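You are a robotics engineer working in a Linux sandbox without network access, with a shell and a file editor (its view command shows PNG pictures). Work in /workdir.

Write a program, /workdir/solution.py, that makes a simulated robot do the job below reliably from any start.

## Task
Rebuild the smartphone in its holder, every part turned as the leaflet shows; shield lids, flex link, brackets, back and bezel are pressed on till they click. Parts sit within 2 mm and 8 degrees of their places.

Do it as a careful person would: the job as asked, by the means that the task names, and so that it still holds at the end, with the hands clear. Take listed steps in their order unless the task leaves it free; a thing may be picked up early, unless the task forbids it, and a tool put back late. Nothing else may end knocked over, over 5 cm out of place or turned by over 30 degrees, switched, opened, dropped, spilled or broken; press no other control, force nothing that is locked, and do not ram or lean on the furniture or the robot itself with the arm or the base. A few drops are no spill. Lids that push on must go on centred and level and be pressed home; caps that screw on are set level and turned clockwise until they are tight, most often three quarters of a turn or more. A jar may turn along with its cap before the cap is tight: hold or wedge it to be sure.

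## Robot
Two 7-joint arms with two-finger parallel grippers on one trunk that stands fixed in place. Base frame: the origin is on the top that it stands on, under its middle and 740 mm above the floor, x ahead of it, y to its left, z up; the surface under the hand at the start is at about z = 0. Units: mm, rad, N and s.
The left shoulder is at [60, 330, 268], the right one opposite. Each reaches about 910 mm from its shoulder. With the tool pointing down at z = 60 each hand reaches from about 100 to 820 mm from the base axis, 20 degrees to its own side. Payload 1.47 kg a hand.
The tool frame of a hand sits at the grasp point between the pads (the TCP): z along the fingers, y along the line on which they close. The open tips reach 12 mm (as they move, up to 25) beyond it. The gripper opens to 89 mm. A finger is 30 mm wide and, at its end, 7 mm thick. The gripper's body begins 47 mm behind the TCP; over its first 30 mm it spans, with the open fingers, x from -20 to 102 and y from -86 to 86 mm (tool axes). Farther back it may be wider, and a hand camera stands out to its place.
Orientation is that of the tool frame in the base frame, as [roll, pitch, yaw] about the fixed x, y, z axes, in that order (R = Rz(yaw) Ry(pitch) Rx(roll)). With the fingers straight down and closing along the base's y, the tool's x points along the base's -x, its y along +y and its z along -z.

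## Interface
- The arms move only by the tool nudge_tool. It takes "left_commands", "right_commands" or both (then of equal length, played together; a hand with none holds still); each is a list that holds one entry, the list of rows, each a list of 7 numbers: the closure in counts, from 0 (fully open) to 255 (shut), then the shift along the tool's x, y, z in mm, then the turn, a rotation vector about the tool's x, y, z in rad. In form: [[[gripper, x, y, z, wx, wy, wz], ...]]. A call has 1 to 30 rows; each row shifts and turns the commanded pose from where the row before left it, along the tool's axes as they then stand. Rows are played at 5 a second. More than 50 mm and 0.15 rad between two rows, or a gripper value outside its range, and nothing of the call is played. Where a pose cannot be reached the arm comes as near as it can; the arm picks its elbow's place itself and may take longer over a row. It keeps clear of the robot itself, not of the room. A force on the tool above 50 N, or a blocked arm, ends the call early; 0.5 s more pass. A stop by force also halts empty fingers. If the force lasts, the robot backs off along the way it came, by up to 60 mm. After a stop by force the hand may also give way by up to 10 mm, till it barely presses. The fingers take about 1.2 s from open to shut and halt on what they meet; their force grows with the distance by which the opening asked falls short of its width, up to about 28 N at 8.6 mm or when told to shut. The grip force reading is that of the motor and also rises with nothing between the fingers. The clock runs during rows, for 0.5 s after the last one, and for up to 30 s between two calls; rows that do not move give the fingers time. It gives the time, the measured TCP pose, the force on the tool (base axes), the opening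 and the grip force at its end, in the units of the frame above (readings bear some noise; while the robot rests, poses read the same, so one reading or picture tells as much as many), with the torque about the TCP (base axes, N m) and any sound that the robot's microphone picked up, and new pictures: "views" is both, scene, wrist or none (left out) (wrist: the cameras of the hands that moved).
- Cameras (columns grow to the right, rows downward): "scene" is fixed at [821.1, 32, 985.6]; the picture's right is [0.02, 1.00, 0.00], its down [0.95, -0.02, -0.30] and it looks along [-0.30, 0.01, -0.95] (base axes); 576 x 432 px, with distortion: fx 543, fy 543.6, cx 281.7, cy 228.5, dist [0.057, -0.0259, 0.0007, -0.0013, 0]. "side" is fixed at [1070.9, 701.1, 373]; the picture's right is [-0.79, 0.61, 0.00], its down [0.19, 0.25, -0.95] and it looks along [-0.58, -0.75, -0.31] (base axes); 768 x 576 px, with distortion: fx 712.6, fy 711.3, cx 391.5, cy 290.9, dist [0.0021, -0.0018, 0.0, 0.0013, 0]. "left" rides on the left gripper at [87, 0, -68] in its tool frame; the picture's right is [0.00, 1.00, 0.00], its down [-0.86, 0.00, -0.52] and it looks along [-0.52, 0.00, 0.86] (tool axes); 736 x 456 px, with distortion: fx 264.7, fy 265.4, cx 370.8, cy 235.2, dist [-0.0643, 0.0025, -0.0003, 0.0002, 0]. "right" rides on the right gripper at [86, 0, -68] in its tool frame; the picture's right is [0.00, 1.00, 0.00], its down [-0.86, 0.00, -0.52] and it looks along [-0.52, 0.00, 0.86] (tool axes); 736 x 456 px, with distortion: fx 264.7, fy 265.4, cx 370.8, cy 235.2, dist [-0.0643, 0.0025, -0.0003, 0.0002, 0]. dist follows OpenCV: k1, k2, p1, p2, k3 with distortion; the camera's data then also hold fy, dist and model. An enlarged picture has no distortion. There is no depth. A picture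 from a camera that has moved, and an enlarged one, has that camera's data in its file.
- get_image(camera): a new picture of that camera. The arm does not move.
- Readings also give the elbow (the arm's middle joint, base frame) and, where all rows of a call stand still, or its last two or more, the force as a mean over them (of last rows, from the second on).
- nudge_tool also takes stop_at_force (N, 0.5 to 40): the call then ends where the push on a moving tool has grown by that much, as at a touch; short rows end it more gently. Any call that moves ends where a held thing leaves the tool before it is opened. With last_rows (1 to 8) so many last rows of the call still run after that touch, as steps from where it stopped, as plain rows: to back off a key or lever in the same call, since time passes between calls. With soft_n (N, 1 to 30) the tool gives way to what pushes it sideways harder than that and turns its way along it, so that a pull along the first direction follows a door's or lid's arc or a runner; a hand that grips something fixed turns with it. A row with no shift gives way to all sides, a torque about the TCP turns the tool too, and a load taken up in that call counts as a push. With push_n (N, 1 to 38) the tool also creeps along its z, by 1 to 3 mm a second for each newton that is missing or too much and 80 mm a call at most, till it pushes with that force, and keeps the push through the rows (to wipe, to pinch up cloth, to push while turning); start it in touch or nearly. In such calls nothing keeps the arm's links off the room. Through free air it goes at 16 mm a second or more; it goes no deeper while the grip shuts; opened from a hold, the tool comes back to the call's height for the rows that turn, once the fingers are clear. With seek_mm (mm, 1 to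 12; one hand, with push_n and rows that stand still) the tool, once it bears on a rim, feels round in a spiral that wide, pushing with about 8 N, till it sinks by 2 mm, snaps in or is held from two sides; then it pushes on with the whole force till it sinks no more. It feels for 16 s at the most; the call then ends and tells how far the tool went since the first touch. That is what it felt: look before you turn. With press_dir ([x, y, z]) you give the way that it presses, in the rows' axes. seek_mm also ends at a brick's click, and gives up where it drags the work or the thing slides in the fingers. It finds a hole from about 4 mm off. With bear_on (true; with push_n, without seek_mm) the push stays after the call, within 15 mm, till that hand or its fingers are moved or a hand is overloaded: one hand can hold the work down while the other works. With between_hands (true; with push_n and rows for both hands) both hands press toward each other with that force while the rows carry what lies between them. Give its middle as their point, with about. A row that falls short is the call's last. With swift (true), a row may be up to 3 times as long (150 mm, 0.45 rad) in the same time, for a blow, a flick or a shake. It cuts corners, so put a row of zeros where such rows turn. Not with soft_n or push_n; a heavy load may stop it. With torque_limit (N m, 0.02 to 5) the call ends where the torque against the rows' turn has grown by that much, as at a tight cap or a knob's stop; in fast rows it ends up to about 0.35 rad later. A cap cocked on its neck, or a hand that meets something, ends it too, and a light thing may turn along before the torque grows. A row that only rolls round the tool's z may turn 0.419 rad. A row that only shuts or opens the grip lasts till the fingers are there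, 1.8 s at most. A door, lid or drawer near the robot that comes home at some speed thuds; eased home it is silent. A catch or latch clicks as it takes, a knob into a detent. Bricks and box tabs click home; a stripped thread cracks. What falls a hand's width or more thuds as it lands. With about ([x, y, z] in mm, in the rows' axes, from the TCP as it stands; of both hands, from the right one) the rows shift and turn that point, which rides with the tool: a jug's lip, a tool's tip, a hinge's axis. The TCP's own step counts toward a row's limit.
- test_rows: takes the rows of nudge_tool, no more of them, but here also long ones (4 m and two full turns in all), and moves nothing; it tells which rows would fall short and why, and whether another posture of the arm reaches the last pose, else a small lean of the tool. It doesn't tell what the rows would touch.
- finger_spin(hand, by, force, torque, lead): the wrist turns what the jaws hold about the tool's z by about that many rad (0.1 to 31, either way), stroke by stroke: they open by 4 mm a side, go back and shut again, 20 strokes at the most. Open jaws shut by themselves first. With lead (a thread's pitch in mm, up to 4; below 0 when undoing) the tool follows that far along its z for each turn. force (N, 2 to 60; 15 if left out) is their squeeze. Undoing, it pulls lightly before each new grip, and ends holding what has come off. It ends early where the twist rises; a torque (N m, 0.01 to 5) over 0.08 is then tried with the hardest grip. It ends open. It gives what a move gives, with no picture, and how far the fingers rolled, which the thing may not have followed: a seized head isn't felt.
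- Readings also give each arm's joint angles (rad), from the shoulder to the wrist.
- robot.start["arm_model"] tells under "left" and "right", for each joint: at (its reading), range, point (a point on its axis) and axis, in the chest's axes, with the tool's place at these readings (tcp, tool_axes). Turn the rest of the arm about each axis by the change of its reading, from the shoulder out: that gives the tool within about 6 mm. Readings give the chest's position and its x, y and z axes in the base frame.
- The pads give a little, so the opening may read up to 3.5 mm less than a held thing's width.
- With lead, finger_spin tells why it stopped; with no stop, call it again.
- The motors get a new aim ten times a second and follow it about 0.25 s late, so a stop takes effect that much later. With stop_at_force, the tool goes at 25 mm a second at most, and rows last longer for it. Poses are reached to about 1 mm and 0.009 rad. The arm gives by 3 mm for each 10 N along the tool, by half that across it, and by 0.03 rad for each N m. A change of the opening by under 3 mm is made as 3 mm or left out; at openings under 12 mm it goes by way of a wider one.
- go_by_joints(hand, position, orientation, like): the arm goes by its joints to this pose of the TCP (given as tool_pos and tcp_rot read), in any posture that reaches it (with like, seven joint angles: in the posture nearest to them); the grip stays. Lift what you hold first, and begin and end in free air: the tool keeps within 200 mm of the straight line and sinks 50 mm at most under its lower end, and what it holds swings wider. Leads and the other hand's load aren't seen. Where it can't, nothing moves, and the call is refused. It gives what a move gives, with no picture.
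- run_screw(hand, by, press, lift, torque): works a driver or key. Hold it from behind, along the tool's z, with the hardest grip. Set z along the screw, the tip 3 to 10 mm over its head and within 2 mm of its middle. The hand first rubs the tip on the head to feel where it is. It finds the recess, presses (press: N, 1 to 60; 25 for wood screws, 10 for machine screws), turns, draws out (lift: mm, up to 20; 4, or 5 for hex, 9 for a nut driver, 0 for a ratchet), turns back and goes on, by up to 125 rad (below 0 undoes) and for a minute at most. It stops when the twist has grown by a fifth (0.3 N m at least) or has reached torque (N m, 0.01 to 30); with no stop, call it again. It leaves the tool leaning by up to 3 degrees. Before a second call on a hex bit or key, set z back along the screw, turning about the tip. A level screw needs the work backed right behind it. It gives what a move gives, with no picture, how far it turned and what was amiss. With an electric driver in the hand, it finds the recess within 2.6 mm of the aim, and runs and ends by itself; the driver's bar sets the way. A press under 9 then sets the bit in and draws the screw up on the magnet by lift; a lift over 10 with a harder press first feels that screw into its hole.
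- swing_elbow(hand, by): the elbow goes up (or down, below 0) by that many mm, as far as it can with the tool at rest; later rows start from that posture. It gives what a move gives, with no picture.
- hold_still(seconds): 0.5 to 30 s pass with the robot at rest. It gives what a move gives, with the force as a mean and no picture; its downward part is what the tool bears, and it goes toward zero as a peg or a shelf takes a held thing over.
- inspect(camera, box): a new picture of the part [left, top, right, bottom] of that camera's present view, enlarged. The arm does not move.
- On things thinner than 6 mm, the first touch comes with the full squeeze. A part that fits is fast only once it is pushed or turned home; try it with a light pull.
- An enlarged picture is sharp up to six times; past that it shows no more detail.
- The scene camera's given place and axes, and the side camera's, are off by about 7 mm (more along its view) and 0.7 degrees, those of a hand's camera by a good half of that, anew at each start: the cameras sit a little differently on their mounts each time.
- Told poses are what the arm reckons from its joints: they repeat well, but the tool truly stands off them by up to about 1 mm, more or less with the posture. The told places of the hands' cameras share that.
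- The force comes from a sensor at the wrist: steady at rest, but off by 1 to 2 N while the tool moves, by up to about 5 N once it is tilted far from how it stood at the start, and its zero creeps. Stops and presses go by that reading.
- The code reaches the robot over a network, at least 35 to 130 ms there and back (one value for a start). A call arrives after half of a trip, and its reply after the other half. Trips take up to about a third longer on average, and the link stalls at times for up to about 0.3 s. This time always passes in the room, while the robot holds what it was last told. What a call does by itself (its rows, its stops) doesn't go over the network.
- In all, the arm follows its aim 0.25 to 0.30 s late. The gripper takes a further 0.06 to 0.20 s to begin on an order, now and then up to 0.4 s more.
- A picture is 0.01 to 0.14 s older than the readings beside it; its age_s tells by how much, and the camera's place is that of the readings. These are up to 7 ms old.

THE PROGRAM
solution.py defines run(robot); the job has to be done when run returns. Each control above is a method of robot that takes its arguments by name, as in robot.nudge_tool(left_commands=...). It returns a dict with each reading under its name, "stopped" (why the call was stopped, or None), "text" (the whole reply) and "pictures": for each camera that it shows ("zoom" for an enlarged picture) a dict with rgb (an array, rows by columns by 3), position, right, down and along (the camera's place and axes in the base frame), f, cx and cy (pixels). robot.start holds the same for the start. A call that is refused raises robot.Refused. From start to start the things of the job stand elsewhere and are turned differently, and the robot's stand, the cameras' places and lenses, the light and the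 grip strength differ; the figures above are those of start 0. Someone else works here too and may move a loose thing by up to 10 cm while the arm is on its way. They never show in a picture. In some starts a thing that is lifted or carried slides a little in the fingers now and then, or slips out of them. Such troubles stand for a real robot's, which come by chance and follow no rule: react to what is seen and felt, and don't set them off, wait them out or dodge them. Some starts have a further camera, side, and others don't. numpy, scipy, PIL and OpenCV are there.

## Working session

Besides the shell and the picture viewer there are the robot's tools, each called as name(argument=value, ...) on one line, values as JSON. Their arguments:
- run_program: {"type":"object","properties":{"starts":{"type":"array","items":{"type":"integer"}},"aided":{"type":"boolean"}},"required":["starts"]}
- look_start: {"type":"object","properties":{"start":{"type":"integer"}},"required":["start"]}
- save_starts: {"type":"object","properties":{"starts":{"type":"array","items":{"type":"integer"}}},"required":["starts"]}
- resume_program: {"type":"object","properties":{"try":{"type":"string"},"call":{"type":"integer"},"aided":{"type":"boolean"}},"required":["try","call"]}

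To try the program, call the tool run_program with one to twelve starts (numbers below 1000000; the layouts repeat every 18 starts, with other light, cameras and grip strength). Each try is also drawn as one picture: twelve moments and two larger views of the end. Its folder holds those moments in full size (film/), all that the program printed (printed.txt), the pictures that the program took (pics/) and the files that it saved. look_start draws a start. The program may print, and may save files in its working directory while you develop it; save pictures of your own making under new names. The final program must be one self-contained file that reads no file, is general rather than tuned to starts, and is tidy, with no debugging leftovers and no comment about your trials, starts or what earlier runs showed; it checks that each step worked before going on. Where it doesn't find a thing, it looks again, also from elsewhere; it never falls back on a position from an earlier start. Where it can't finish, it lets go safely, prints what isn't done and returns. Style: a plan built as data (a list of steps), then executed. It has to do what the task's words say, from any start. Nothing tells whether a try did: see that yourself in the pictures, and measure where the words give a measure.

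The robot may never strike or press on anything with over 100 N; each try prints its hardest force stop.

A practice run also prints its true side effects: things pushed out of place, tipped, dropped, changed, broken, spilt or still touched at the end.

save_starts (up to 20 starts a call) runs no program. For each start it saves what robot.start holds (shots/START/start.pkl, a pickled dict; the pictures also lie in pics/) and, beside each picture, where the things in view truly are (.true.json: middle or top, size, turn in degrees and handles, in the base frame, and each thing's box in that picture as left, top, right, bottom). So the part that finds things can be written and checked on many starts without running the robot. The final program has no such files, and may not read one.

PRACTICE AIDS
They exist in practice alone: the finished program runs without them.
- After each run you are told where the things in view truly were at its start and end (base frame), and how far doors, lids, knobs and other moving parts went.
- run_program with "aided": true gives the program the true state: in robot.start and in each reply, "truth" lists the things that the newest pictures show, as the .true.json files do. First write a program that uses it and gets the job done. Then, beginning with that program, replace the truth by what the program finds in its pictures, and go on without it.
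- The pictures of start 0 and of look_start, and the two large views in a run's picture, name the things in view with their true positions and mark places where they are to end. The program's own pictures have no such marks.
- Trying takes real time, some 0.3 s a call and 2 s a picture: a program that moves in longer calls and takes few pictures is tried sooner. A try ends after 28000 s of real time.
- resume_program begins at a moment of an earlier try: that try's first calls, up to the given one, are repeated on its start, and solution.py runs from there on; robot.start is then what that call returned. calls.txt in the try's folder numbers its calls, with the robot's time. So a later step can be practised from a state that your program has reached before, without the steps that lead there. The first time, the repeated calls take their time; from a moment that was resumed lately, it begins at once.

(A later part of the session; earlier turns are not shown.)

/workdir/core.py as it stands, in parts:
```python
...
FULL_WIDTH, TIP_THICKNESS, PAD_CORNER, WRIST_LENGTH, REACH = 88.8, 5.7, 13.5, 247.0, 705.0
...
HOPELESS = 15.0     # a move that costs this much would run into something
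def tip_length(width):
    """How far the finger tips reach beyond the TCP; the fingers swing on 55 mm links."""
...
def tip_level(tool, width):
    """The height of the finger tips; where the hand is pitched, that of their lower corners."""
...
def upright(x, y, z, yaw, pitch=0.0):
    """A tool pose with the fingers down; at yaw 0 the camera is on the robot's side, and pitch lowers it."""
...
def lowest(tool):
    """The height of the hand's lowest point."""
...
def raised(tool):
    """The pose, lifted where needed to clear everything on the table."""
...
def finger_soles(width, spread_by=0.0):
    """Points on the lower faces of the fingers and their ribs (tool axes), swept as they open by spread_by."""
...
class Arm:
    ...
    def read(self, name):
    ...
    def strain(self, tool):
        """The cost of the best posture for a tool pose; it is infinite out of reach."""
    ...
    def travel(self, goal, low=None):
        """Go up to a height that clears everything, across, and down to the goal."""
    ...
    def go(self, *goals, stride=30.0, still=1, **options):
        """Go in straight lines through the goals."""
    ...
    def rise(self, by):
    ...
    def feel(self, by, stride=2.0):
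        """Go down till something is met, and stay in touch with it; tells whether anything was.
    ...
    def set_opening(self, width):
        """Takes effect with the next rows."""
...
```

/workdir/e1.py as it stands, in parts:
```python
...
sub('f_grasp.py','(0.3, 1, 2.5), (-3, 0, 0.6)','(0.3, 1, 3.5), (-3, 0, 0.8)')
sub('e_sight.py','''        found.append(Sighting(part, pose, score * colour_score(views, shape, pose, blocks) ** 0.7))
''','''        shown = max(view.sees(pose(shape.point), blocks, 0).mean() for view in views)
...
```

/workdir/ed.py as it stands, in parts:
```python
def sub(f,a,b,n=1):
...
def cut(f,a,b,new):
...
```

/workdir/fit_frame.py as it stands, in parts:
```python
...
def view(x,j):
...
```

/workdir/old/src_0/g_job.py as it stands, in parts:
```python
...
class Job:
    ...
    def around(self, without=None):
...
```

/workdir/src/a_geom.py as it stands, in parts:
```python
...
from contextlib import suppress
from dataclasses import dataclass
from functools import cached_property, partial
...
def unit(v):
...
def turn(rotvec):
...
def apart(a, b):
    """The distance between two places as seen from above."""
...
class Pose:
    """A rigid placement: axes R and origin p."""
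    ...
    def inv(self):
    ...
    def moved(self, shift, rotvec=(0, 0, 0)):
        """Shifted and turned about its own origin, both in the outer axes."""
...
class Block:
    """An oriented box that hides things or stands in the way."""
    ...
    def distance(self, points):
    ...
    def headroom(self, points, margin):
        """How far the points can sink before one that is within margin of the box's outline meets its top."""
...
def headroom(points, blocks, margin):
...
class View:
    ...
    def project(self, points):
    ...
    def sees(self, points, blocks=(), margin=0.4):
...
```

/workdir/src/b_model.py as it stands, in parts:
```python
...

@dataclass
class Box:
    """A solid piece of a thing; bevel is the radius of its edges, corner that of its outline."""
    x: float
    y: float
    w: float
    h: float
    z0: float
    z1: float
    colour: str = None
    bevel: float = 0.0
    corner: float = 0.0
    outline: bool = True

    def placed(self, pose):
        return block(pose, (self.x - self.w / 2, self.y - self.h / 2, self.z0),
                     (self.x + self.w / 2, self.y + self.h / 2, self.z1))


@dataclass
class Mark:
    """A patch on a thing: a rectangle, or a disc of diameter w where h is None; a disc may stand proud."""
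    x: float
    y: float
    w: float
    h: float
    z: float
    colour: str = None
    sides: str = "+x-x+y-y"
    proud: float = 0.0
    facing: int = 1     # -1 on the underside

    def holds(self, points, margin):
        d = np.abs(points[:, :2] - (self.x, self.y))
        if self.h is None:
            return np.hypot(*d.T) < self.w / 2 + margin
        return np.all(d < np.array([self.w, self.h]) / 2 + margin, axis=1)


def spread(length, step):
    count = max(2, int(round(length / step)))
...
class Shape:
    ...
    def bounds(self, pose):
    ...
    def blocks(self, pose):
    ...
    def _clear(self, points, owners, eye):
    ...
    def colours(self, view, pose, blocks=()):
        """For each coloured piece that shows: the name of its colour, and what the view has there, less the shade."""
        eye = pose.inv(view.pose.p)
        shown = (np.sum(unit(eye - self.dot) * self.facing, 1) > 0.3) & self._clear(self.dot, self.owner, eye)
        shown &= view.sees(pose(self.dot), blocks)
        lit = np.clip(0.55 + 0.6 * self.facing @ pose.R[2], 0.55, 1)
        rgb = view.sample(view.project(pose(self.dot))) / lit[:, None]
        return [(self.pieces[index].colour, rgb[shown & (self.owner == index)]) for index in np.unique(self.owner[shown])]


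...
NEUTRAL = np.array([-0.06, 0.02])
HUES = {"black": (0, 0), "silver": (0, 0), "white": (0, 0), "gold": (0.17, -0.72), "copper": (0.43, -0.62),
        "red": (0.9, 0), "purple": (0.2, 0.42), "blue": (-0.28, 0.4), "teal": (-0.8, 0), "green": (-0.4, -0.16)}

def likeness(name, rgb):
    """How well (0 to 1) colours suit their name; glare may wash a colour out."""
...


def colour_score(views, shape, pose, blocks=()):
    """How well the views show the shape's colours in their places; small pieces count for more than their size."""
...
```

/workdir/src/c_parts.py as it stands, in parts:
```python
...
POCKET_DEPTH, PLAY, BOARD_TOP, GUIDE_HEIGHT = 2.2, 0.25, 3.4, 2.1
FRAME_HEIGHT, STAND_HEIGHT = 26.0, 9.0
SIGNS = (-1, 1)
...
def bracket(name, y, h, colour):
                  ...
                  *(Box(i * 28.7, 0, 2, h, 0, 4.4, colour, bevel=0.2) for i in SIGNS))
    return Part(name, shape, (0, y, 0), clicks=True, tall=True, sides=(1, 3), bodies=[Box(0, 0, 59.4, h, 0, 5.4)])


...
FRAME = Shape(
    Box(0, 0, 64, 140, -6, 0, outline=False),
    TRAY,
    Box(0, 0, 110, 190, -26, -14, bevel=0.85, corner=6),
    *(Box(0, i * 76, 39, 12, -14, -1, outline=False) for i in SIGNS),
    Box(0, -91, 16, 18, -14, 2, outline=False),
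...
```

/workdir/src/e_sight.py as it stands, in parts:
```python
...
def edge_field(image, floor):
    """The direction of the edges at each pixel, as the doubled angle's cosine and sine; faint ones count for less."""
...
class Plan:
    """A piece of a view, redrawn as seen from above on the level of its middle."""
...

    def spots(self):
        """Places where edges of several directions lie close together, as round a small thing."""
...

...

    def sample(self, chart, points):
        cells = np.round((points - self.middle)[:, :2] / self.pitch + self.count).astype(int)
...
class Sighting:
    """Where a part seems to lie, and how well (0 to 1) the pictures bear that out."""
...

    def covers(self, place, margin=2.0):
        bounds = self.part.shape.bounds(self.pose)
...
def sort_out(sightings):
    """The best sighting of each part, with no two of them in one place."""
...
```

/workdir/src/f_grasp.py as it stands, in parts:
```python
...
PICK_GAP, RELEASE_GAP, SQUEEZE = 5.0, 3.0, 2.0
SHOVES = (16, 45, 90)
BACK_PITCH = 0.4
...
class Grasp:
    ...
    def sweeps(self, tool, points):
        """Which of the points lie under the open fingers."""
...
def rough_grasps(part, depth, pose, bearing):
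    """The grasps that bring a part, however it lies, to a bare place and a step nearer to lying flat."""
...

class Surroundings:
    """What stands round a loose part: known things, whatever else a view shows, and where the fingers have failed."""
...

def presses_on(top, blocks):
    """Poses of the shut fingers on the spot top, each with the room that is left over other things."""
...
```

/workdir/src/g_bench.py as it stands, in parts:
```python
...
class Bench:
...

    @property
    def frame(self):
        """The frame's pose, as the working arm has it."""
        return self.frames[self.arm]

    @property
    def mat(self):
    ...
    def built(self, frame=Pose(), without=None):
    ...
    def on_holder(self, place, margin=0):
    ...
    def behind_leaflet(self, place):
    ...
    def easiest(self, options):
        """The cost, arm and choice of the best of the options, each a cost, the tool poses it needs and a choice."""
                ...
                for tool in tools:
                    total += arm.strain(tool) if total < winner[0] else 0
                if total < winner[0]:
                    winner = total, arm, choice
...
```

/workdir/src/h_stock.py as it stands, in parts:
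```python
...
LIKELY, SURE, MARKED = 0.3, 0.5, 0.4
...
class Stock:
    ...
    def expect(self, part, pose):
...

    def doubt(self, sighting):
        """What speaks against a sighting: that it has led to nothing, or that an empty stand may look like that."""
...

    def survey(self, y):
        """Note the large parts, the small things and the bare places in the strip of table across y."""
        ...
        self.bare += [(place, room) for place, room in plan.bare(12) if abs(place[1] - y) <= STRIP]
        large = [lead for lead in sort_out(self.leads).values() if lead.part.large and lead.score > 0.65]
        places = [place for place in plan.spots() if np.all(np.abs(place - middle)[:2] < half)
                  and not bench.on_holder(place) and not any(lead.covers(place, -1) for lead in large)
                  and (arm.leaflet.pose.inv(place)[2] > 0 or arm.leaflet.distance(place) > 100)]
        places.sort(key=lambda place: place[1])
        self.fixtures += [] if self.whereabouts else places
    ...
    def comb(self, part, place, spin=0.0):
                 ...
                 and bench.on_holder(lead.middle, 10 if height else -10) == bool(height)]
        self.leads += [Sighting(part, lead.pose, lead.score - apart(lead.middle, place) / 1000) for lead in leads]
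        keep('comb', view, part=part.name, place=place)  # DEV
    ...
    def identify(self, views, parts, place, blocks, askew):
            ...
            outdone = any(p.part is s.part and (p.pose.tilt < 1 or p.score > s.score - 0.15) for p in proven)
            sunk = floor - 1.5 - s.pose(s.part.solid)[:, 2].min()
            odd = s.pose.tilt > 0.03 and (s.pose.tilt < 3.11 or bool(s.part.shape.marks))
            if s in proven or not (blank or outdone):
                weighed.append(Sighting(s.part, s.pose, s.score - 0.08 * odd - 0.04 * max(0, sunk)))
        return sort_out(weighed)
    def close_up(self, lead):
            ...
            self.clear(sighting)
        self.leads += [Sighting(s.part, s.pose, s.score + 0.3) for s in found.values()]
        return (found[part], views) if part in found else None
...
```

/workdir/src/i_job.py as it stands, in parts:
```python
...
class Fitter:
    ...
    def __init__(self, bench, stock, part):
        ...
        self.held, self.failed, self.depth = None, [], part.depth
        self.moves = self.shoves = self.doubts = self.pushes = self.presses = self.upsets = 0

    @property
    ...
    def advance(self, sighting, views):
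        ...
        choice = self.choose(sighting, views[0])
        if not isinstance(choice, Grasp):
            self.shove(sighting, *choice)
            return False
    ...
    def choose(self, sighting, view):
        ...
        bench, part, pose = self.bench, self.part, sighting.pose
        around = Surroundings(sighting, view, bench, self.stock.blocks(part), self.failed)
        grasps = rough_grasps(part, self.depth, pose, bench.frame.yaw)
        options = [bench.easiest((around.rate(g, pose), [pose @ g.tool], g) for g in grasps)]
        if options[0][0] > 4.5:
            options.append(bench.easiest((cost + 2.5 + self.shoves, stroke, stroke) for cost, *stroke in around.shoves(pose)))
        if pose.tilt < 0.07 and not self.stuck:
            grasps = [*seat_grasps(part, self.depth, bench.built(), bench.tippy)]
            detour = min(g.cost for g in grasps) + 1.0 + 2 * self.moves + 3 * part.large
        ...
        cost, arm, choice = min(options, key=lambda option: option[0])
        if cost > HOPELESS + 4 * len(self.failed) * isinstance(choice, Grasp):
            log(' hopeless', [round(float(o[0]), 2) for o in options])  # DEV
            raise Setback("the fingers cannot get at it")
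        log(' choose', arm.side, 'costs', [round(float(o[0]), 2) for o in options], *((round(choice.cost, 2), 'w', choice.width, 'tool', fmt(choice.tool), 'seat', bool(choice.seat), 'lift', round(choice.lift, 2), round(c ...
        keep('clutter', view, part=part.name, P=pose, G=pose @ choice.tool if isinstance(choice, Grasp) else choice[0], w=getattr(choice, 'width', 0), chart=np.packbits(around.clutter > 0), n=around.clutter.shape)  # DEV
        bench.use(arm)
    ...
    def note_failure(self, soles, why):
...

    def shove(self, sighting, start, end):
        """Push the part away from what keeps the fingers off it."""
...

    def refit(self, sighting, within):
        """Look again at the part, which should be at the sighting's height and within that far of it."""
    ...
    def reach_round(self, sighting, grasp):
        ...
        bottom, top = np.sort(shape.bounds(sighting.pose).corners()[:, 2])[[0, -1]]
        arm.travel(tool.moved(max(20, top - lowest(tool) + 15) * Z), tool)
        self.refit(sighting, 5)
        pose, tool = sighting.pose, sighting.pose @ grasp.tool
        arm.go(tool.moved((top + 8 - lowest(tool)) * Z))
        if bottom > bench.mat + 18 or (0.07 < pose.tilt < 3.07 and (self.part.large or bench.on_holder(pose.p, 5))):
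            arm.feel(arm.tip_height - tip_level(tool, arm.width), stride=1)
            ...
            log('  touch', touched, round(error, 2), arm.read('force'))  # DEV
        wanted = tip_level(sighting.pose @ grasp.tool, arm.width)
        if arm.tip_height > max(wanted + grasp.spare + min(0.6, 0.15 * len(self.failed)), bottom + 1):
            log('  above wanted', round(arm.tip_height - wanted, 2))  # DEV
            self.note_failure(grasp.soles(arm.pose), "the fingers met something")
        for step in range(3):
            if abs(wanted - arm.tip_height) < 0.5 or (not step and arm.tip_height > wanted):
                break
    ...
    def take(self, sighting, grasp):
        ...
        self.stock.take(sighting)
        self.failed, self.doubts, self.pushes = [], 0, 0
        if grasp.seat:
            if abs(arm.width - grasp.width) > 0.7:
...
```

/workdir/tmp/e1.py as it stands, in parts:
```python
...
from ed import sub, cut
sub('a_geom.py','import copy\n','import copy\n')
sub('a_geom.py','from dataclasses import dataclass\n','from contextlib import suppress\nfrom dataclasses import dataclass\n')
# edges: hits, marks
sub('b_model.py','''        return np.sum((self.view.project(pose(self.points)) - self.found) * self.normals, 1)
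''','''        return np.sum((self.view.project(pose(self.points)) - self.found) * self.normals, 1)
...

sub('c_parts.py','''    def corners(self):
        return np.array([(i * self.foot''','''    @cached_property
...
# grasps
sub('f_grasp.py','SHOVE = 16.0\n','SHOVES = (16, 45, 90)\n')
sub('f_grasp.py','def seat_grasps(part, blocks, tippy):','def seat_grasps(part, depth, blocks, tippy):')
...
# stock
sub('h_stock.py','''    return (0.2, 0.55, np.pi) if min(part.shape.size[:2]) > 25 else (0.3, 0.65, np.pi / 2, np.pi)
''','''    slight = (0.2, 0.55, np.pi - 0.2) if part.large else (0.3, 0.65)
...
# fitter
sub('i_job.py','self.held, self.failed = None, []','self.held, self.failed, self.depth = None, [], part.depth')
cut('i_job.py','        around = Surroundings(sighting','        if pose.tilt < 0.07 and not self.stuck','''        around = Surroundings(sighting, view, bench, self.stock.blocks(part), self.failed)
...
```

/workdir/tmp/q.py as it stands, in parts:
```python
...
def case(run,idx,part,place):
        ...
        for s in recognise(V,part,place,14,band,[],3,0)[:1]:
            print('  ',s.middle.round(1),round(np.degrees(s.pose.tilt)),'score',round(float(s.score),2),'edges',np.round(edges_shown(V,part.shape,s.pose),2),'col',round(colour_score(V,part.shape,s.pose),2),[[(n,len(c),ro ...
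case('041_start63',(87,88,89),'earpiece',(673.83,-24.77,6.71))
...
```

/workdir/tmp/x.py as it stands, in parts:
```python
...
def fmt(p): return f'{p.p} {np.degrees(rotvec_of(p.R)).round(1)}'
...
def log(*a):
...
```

```bash
cd /workdir && cat > tmp/e.py <<'E'
from ed import *
# ---- colours
sub('b_model.py','''        """For each coloured piece that shows: the name of its colour, and what the view has there, less the shade."""
        eye = pose.inv(view.pose.p)
        shown = (np.sum(unit(eye - self.dot) * self.facing, 1) > 0.3) & self._clear(self.dot, self.owner, eye)
        shown &= view.sees(pose(self.dot), blocks)
        lit = np.clip(0.55 + 0.6 * self.facing @ pose.R[2], 0.55, 1)
        rgb = view.sample(view.project(pose(self.dot))) / lit[:, None]
        return [(self.pieces[index].colour, rgb[shown & (self.owner == index)]) for index in np.unique(self.owner[shown])]
''','''        """For each coloured piece that shows: its colour's name, what the view has there, and the ground's cast on it."""
        eye, dots, normals = pose.inv(view.pose.p), pose(self.dot), self.facing @ pose.R.T
        shown = (np.sum(unit(eye - self.dot) * self.facing, 1) > 0.3) & self._clear(self.dot, self.owner, eye)
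        shown &= view.sees(dots, blocks)
        ground = (dots + 4 * normals) * (1, 1, 0) + dots[:, 2].min() * Z
        rgb = view.sample(view.project(dots)) / np.clip(0.55 + 0.6 * normals[:, 2:], 0.55, 1)
        cast = tint_of(view.sample(view.project(ground))) * (normals[:, 2:] < 0.5)
        return [(self.pieces[index].colour, *(each[shown & (self.owner == index)] for each in (rgb, cast)))
                for index in np.unique(self.owner[shown])]
''')
cut('b_model.py','def likeness(','def colour_score(','''def tint_of(rgb):
    return np.log((rgb[:, ::2] + 8) / (rgb[:, 1:2] + 8)) - NEUTRAL


def likeness(name, rgb, cast=None):
    """How well (0 to 1) colours suit their name; glare may wash a colour out, and it may mirror some of a cast."""
    hue, light = np.array(HUES[name]), rgb.max(1)
    tint = tint_of(rgb)[None] - (0 if cast is None else np.multiply.outer((0, 0.2, 0.4, 0.65), cast))
    faintest = np.interp(light, (190, 245), (0.5 if hue @ hue > 0.3 else 0.65, 0))
    strength = np.clip(tint @ hue / (hue @ hue + 1e-9), faintest, 1.8)
    errors = np.linalg.norm(tint - strength[..., None] * hue, axis=2) / (0.16 + 0.1 * strength * np.linalg.norm(hue))
    suits = np.exp(-0.5 * errors.min(0) ** 2)
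    if name == "black":
        return suits * np.interp(rgb[:, 1], (120, 190), (1, 0))
    return suits * (1 if hue.any() else np.interp(light, (50, 100), (0, 1)))


''')
sub('c_parts.py','FRAME_HEIGHT, STAND_HEIGHT = 26.0, 9.0','FRAME_HEIGHT, STAND_HEIGHT, MAT_THICKNESS = 26.0, 9.0, 4.2')
sub('c_parts.py','clicks=True, tall=True, sides=(1, 3), bodies=[Box(0, 0, 59.4, h, 0, 5.4)])','''clicks=True, tall=True, depth=3.9, sides=(1, 3),
                bodies=[Box(0, 0, 59.4, h, 0, 5.4)])''')
# ---- plan maps
cut('e_sight.py','    def spots(self):','    def sample(self, chart','''    def beside(self, blocks, margin):
        """A map (0 or 1) of what is seen other than the blocks and a margin round them."""
        chart, eye = self.seen.astype(np.uint8), self.view.pose.p
        for corners in map(Block.corners, blocks):
            shadow = eye + (corners - eye) * (self.middle[2] - eye[2]) / (corners[:, 2:] - eye[2])
            outline = cv2.convexHull(np.round((shadow - self.middle)[:, :2] / self.pitch + self.count).astype(np.int32))
            cv2.fillConvexPoly(chart, outline, 0)
            cv2.polylines(chart, [outline], True, 0, int(2 * margin / self.pitch))
        return chart

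    def spots(self, known):
        """Places beside the known blocks where edges of several directions lie close together, as round a small thing."""
        field = edge_field(self.image, 0.4) * self.beside(known, 2.5)[..., None]
        mass = cv2.GaussianBlur(np.linalg.norm(field, axis=2), (0, 0), 6.5)
        mass -= np.linalg.norm(cv2.GaussianBlur(field, (0, 0), 6.5), axis=2)
        peaks = (mass > 0.1) & (mass == cv2.dilate(mass, np.ones((9, 9))))
        return [self.place(cell[::-1]) for cell in np.argwhere(peaks)]

    @cached_property
    def matted(self):
        """A map of what has the mat's colour."""
        return likeness("white", self.image.reshape(-1, 3) ** 2 - 10).reshape(self.seen.shape) > 0.4

    def bare(self, step):
        """Places on the bare mat, each with its distance from the nearest edge of anything."""
        plain = self.matted & self.seen & (np.linalg.norm(edge_field(self.image, 0.4), axis=2) < 0.15)
        room = cv2.distanceTransform(np.pad(plain, 1).astype(np.uint8), cv2.DIST_L2, 5)[1:-1, 1:-1] * self.pitch
        cells = step * np.argwhere(room[::step, ::step] > 18)
        return [(self.place(cell[::-1]), room[tuple(cell)]) for cell in cells]

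    def mat(self, own):
        """A map (0 or 1) of the mat round the block own, a little enlarged."""
        chart = (self.matted & (self.beside([own], 1) == self.seen)).astype(np.uint8)
        return cv2.dilate(cv2.morphologyEx(chart, cv2.MORPH_OPEN, np.ones((9, 9))), np.ones((7, 7)))

    def clutter(self, own):
        """A map (0 or 1) of the things with sharp edges, other than the block own; shadows are too soft to count."""
        fine, coarse = (cv2.GaussianBlur(self.image.mean(2), (0, 0), mm / self.pitch) for mm in (0.4, 1))
        edges = cv2.morphologyEx((np.abs(fine - coarse) > 0.16) * self.beside([own], 3), cv2.MORPH_OPEN, np.ones((2, 2)))
        return cv2.morphologyEx(edges, cv2.MORPH_CLOSE, np.ones((int(7 / self.pitch) + 1,) * 2))

''')
sub('e_sight.py','''    def covers(self, place''','''    @property
    def span(self):
        """The heights of its lowest and its highest point."""
        return np.sort(self.pose(self.part.solid)[:, 2])[[0, -1]]

    def covers(self, place''')
# ---- surroundings
cut('f_grasp.py','class Surroundings:','def presses_on(','''@dataclass
class Stroke:
    """A move of the shut fingers that pushes a part from the side, or leans on it and drags it along."""
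    start: Pose
    way: np.ndarray
    leans: bool = False

    def soles(self):
        return np.vstack([self.start(finger_soles(0)) + t * self.way for t in along(self.way)])


def along(way):
    return np.linspace(0, 1, 2 + int(np.linalg.norm(way) / 10))


class Surroundings:
    """What stands round a loose part: known things, whatever else a view shows, and where the fingers have failed."""

    def __init__(self, sighting, view, stock, failed):
        bench, part, (bottom, _) = stock.bench, sighting.part, sighting.span
        own = part.shape.bounds(sighting.pose)
        self.part, self.pose, self.bench, self.stock = part, sighting.pose, bench, stock
        self.bearing = bench.frame.yaw * bench.on_holder(sighting.middle, 40)
        self.blocks = bench.built(bench.frame) + stock.blocks(part)
        self.plan = Plan(view, sighting.middle, part.shape.radius + 60, 0.5)
        self.clutter = self.plan.clutter(own) * (not bench.on_holder(sighting.middle))
        self.ground = bottom + MAT_THICKNESS * self.plan.mat(own) * (bottom < bench.mat - 2)
        self.slides = abs(bottom - bench.mat) > 2
        self.suspects = [(points, self.plan.sample(self.clutter, points) + 0.02) for points in failed]

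    def step_up(self, points):
        """How far the points would be inside the mat, where the part lies on the table beside it."""
        ground = self.plan.sample(self.ground, points)
        return np.max((ground - points[:, 2])[ground > self.ground.min()], initial=0)

    def hindrance(self, points, spare=0.0):
        """A cost for bringing the points down to where they are."""
        lowest_points = points[points[:, 2] < points[:, 2].min() + 1]
        return (2 * max(0, -headroom(points, self.blocks, 1.2) - spare) + np.clip(8 * (self.step_up(points) - spare), 0, 12)
                + min(1.5, 60 * self.plan.sample(self.clutter, lowest_points).mean())
                + max(0, 4 - self.bench.arm.leaflet.distance(points).min()))

    def rate(self, grasp, pose):
        tool = pose @ grasp.tool
        return grasp.cost + self.hindrance(grasp.soles(tool), grasp.spare) + sum(
            min(4, 8 * np.average(grasp.sweeps(tool, points), weights=odds)) for points, odds in self.suspects)

    def outcome(self, way):
        """A cost for moving the part that way and taking it there; it is kept from the table's edge."""
        part, bench, middle = self.part, self.bench, self.pose(self.part.shape.middle)
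        points = self.pose(part.solid)
        path = np.vstack([points + t * way + 1.5 * Z for t in along(way)[1:]])
        falls = bench.on_holder(middle) and not bench.on_holder(middle + way, -4)
        pose = self.pose.moved(way + falls * (bench.mat - points[:, 2].min()) * Z)
        brink = (self.stock.astray(middle + way) - self.stock.astray(middle)) * (unit(way)[0] > -0.5)
        return (np.linalg.norm(way) / 60 + 2 * falls + 2 * max(0, brink - 2)
                + min(10, 2 * max(0, -headroom(path, self.blocks, -1.2)) + 8 * self.step_up(middle + way * along(way)[:, None] - Z))
                + min((self.rate(grasp, pose) for grasp in rough_grasps(part, part.depth, pose, self.bearing)), default=4))

    def shoves(self):
        """Strokes from the side, each after its cost."""
        part, pose = self.part, self.pose
        points, level = pose(part.solid), pose.R[:, np.argmin(np.abs(pose.R[2]))]
        for side, length in itertools.product(range(4), SHOVES if part.large else SHOVES[:2]):
            tool = upright(*pose(part.shape.middle)[:2], tip_length(0), np.arctan2(level[1], level[0]) + side * np.pi / 2)
            way, local = -length * tool.R[:, 1], tool.inv(points)
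            outcome, near = self.outcome(way), points[local[:, 1] > local[:, 1].max() - 3, 2].max()
            for share in np.linspace(-1, 1, 9):
                start = tool @ Pose((share * (np.ptp(local[:, 0]) / 2 + 10), local[:, 1].max() + TIP_THICKNESS + 2.5, 0))
                soles = Stroke(start, way).soles()
                lift = max(points[:, 2].min() + 1, 0.7 - headroom(soles, self.blocks, 0.7), 0.5 + self.step_up(soles))
                start = start.moved(lift * Z)
                cost = outcome + self.hindrance(start(finger_soles(0)), 1) + 3 * max(0, 2 + lift - near) + share ** 2
                yield cost, Stroke(start, way)

    def drags(self):
        """Strokes on the part's top, each after its cost; it slides on the table and the holder, but not on the mat."""
        points = self.pose(self.part.solid)
        top = np.r_[points[points[:, 2] > points[:, 2].max() - 1, :2].mean(0), points[:, 2].max() + tip_length(0)]
        for eighth, length in itertools.product(range(8 * self.slides), DRAGS):
            way = turn((self.bearing + eighth * np.pi / 4) * Z) @ (length * X)
            outcome = self.outcome(way)
            for side, x, y in itertools.product(range(4), (0, -7, 7, -13, 13), (0, -4, 4)):
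                stroke = Stroke(upright(*top, self.bearing + side * np.pi / 2) @ Pose((x, y, 0)), way, leans=True)
                yield outcome + self.hindrance(stroke.soles()) + 0.004 * x ** 2 + 0.04 * y ** 2, stroke

    def strokes(self):
        """Strokes that bring the part to where it is easier to take, each after its cost."""
        for cost, stroke in (*self.shoves(), *self.drags()):
            yield cost + sum(4 * np.average(np.abs(stroke.start.inv(soles)[:, :2] / (16, 7)).max(1) < 1, weights=odds)
                             for soles, odds in self.suspects), stroke


''')
sub('f_grasp.py','SHOVES = (16, 45, 90)','SHOVES, DRAGS = (16, 45, 90), (10, 30)')
# ---- bench
sub('g_bench.py','''                    total += arm.strain(tool) if total < winner[0] else 0
''','''                    strain = arm.strain(tool) if total < winner[0] else 0
                    total += strain if strain < HOPELESS else np.inf
''')
# ---- stock
cut('h_stock.py','    def doubt(self','    def survey(','''    def astray(self, place):
        """How far a place lies outside the inner part of the mat."""
        hull = cv2.convexHull(np.float32([spot[:2] for spot, _ in self.bare] or [self.bench.frame.p[:2]]))
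        return max(0, -cv2.pointPolygonTest(hull, place[:2].tolist(), True))

    def may_be_stand(self, sighting):
        """Whether an empty stand may be what was seen; they are pale, and they stay where they are."""
        place = sighting.middle
        if sighting.pose.tilt < 1 or sighting.marks > MARKED:
            return False
        if sighting.part in self.whereabouts:
            return (any(apart(place, fixture) < 8 for fixture in self.fixtures)
                    or any(Sighting(part, pose, 1).covers(place) for part, pose in self.stands.items()))
        return abs(sighting.span[1] - STAND_HEIGHT - self.bench.mat) < 2.5 and self.astray(place) < 15

    def doubt(self, sighting):
        """What speaks against a sighting: that it has led to nothing, or that it may be a stand."""
        failures = sum(apart(sighting.middle, other) < 6 for other in self.doubted)
        return 0.25 * self.may_be_stand(sighting) + 0.05 * min(3, failures) if self.strict else 0.015 * failures

''')
sub('h_stock.py','''        large = [lead for lead in sort_out(self.leads).values() if lead.part.large and lead.score > 0.65]
        places = [place for place in plan.spots() if np.all(np.abs(place - middle)[:2] < half)
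                  and not bench.on_holder(place) and not any(lead.covers(place, -1) for lead in large)
                  and (arm.leaflet.pose.inv(place)[2] > 0 or arm.leaflet.distance(place) > 100)]
''','''        known = FRAME.blocks(bench.frame) + [part.shape.bounds(lead.pose) for part, lead in sort_out(self.leads).items()
                                             if part.large and lead.score > 0.65]
        places = [place for place in plan.spots(known) if np.all(np.abs(place - middle)[:2] < half)
                  and not (bench.on_holder(place) or bench.behind_leaflet(place))]
''')
sub('h_stock.py','Sighting(part, lead.pose, lead.score - apart(lead.middle, place) / 1000) for lead in leads','replace(lead, score=lead.score - apart(lead.middle, place) / 1000) for lead in leads')
sub('h_stock.py','''            sunk = floor - 1.5 - s.pose(s.part.solid)[:, 2].min()
''','''            sunk = floor - 1.5 - s.span[0]
''')
sub('h_stock.py','Sighting(s.part, s.pose, s.score - 0.08 * odd - 0.04 * max(0, sunk))','replace(s, score=s.score - 0.08 * odd - 0.04 * max(0, sunk))')
sub('h_stock.py','[Sighting(s.part, s.pose, s.score + 0.3) for s in found.values()]','[replace(s, score=s.score + 0.3) for s in found.values()]')
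sub('a_geom.py','from dataclasses import dataclass','from dataclasses import dataclass, replace')
# ---- job
sub('i_job.py','''        self.moves = self.shoves = self.doubts = self.pushes = self.presses = self.upsets = 0
''','''        self.moves = self.shoves = self.balks = self.doubts = self.pushes = self.presses = self.upsets = 0
''')
sub('i_job.py','''        if not isinstance(choice, Grasp):
            self.shove(sighting, *choice)''','''        if isinstance(choice, Stroke):
            self.shove(sighting, choice)''')
sub('i_job.py','Surroundings(sighting, view, bench, self.stock.blocks(part), self.failed)','Surroundings(sighting, view, self.stock, self.failed)')
sub('i_job.py','rough_grasps(part, self.depth, pose, bench.frame.yaw)','rough_grasps(part, self.depth, pose, around.bearing)')
sub('i_job.py','''            options.append(bench.easiest((cost + 2.5 + self.shoves, stroke, stroke) for cost, *stroke in around.shoves(pose)))
''','''            options.append(bench.easiest(
                (cost + 2.5 + self.shoves, [s.start, s.start.moved(s.way)], s) for cost, s in around.strokes()))
''')
sub('i_job.py','''        if cost > HOPELESS + 4 * len(self.failed) * isinstance(choice, Grasp):
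''','''        if cost > HOPELESS + 4 * (len(self.failed) + self.balks):
            self.balks += 1
''')
sub('i_job.py',"('SHOVE', fmt(choice[0]), choice[1].p)))","('DRAG' if choice.leans else 'SHOVE', fmt(choice.start), choice.way)))")
sub('i_job.py',"else choice[0], w=","else choice.start, w=")
cut('i_job.py','    def shove(self','    def refit(','''    def hover(self, tool, width, least):
        """The tool pose, raised by least or till the fingers clear the holder."""
        room = headroom(tool(finger_soles(width, PICK_GAP)), self.bench.built(self.bench.frame), 3)
        return tool.moved(max(least, 4 - room) * Z)

    def shove(self, sighting, stroke):
        """Move the part away from what keeps the fingers off it."""
        arm, way = self.arm, stroke.way
        self.shoves += 1
        arm.set_opening(0)
        arm.travel(self.hover(stroke.start, 0, 22), stroke.start)
        wanted = stroke.start.p[2] - tip_length(0)
        if arm.feel(arm.tip_height - wanted + 6 * stroke.leans, stride=1):
            if arm.tip_height > wanted + 1.5 + stroke.leans:
                self.note_failure(arm.pose(finger_soles(0)), "the fingers met something")
            if not stroke.leans:
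                arm.rise(1)
        low = arm.aim
        arm.go(low.moved(way), stride=2, stop_at_force=4)
        log('  shoved', arm.pose.p - low.p, round(arm.tip_height - wanted, 2), arm.read('force'), arm.reply['stopped'])  # DEV
        slack = unit(way) * (not stroke.leans)
        self.stock.expect(self.part, sighting.pose.moved(arm.aim.p - low.p - 2.5 * slack))
        back = arm.aim.moved(-3 * slack)
        arm.go(back, raised(back))

''')
sub('i_job.py','''        arm.travel(tool.moved(max(20, top - lowest(tool) + 15) * Z), tool)
''','''        arm.travel(self.hover(tool, grasp.width, max(20, top - lowest(tool) + 15)), tool)
''')
sub('i_job.py','''        arm.go(tool.moved((top + 8 - lowest(tool)) * Z))
        if bottom''','''        arm.go(self.hover(tool, grasp.width, top + 8 - lowest(tool)))
        if bottom''')
sub('i_job.py','''        wanted = tip_level(sighting.pose @ grasp.tool, arm.width)
        if arm.tip_height > max(wanted + grasp.spare + min(0.6, 0.15 * len(self.failed)), bottom + 1):
            log('  above wanted', round(arm.tip_height - wanted, 2))  # DEV
            self.note_failure(grasp.soles(arm.pose), "the fingers met something")
''','''        wanted = tip_level(sighting.pose @ grasp.tool, arm.width)
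        if arm.tip_height > max(wanted + grasp.spare + min(0.6, 0.15 * len(self.failed)), bottom + 1):
            log('  above wanted', round(arm.tip_height - wanted, 2))  # DEV
            self.note_failure(grasp.soles(arm.pose), "the fingers met something")
        wanted = min(wanted - 0.1, tip_level(tool, arm.width) + 0.3)
''')
sub('i_job.py','        self.failed, self.doubts, self.pushes = [], 0, 0\n','        self.failed, self.balks, self.doubts, self.pushes = [], 0, 0, 0\n')
E
PYTHONPATH=$PYTHONPATH:. python tmp/e.py; sh b.sh x_none.py; python chk.py; sed -i "s/for n,c in part.shape.colours(v,s.pose)/for n,c,k in part.shape.colours(v,s.pose)/; s/likeness(n,c)/likeness(n,c,k)/" tmp/q.py; PYTHONPATH=$PYTHONPATH:. python tmp/q.py | cut -c1-100; cat tmp/t_mock.py | head -60
```

```text
unknown attrs ['Refused', 'exc_info', 'go_by_joints', 'nudge_tool', 'process_time', 'sliding_window_view', 'stride_tricks', 'sub', 'time']
unused []
041_start63 earpiece
   [675.4 -24.6   3.7] 0 score 0.16 edges [0.34 0.38] col 0.35 [[('white', 30, 0.27), ('black', 28, 
   [674.5 -22.6   6.2] 64 score 0.36 edges [0.41 0.5 ] col 0.82 [[('white', 70, 0.82), ('black', 28,
   [675.1 -23.7   4.1] 90 score 0.83 edges [0.89 1.  ] col 0.91 [[('white', 28, 0.98)], [('white', 9
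   [675.4 -24.5   3.4] 152 score 0.39 edges [0.52  nan] col 0.65 [[('white', 110, 0.78)], [('white',
   [675.4 -25.7   0.5] 180 score 0.27 edges [0.38  nan] col 0.61 [[('white', 70, 0.52)], [('white', 
041_start61 wide camera
   [328.4  92.9   5.5] 0 score 0.17 edges [0.38 0.  ] col 0.33 [[('gold', 32, 1.0), ('black', 24, 0.
   [327.3  93.3   7. ] 32 score 0.23 edges [0.39 0.1 ] col 0.46 [[('gold', 72, 0.94), ('black', 24, 
   [327.8  92.9   4.1] 131 score 0.61 edges [0.68  nan] col 0.85 [[('gold', 140, 1.0)], [('gold', 18
   [328.5  92.7   4.3] 175 score 0.7 edges [0.8 nan] col 0.82 [[('gold', 100, 1.0)], [('gold', 140, 
   [328.4  92.9   3.9] 180 score 0.62 edges [0.72  nan] col 0.81 [[('gold', 100, 0.99)], [('gold', 1
041_start63 earpiece
   [604.5 259.2   7.1] 0 score 0.32 edges [0.44 0.1 ] col 0.63 [[('white', 30, 0.98), ('black', 28, 
   [604.3 249.9   5.9] 8 score 0.31 edges [0.35 0.23] col 0.81 [[('white', 30, 0.98), ('black', 28, 
   [607.5 259.2   7.9] 84 score 0.62 edges [0.63  nan] col 0.97 [[('white', 28, 0.98)], [('white', 9
   [604.5 259.1  11.3] 175 score 0.7 edges [0.72  nan] col 0.97 [[('white', 70, 0.98)], [('white', 9
   [604.5 259.2  11.4] 180 score 0.61 edges [0.62  nan] col 0.97 [[('white', 70, 0.98)], [('white', 
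import pickle,time,numpy as np, solution as S
from solution import *
S.say=lambda *a,**k: print(*a,**k)
st=pickle.load(open('shots/1/start.pkl','rb'))
class Refused(Exception): pass
class Fake:
    Refused=Refused
    def __init__(s): s.start=st; s.r=dict(st); s.r.update(stopped=None,text=''); s.ch={h:Chain(st,h) for h in('left','right')}; s.hold=None
    def pose(s,h): return Pose(s.r[h+'_tool_pos'],Rotation.from_euler('xyz',s.r[h+'_tcp_rot']).as_matrix())
    def setp(s,h,p): s.r=dict(s.r); s.r[h+'_tool_pos']=p.p; s.r[h+'_tcp_rot']=Rotation.from_matrix(p.R).as_euler('xyz')
    def nudge_tool(s,**k):
        h='left' if 'left_commands' in k else 'right'; p=s.pose(h)
        for r in k[h+'_commands'][0]:
            assert np.linalg.norm(r[1:4])<=50 and np.linalg.norm(r[4:])<=.15 and 0<=r[0]<=255,r
            p=p@Pose(r[1:4],turn(r[4:]))
        s.setp(h,p); w=88.8*(1-r[0]/255)
        s.r[h+'_width']=max(w,s.hold or 0); s.r[h+'_grip_force']=16*(s.hold is not None and w<s.hold)
        return s.r
    def go_by_joints(s,hand,position,orientation,like):
        s.setp(hand,Pose(position,Rotation.from_euler('xyz',orientation).as_matrix())); s.r[hand+'_joint angles']=like; return s.r
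    def inspect(s,camera,box): return dict(pictures=dict(zoom=dict(rgb=np.full((456,736,3),150,np.uint8),f=265*736/(box[2]-box[0]),cx=368,cy=228)))
SN=pickle.load(open('runs/037_start37/snaps.pkl','rb'))
by={p.name:p for p in PARTS}
def setup(k):
    N=SN[k]; r=Fake(); b=Bench(r); s=Stock(b)
    for a,(cam,zoom,tip,fr) in zip(b.arms,N['arms']):
        a.camera,a.zoom,a.tip_error=Pose(*cam),zoom,tip; b.frames[a]=Pose(*fr); a.leaflet=Block(Pose(*N['leaf'][0]),np.array(N['leaf'][1]))
    b.seated=[by[n] for n in N['seated']]
    s.leads=[Sighting(by[n],Pose(*p),sc) for n,p,sc in N['leads']]; s.bare=[(np.array(p),x) for p,x in N['bare']]
    return r,b,s
for part,R,place in [(FLEX,turn(np.pi*X),(480,200)),(MAIN_CAMERA,turn(np.pi*X),(480,200)),(EARPIECE,turn(np.pi/2*X),(520,-200)),(BEZEL,turn(np.pi*X),(480,200)),(BACK,turn(np.pi*X),(480,250)),(BATTERY,turn(np.pi*X),(480,250)),(MAIN_BOARD,turn(np.pi*X),(480,250)),(SILVER_BRACKET,turn(np.pi/2*X),(480,250)),(SILVER_BRACKET,turn(np.pi*X),(480,250)),(BACK,np.eye(3),None),(SMALL_LID,np.eye(3),None)]:
    r,b,s=setup(3); f=Fitter(b,s,part); t=time.process_time()
    if place: pose=Pose((*place,0),R); pose=pose.moved((b.mat-part.shape.bounds(pose).corners()[:,2].min())*Z)
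    else: pose=b.frame@Pose((55+part.shape.size[0]/2+1,0,-26))
    si=Sighting(part,pose,.9); b.arm.face(pose.p,[np.pi],200,0); v=b.arm.look([pose.p],80)
    print('=====',part.name,round(np.degrees(pose.tilt)))
    c=f.choose(si,v); print('  cpu',round(time.process_time()-t,1))
    if isinstance(c,Grasp):
        b.arm.travel(pose@c.tool); f.held=c.tool.inv; r.hold=c.width; b.arm.grip(c.width-2)
        try: f.set_aside(c.tips)
        except Setback as e: print('SETBACK',e)
    else: f.shove(si,*c)
    print('  cpu',round(time.process_time()-t,1))
```

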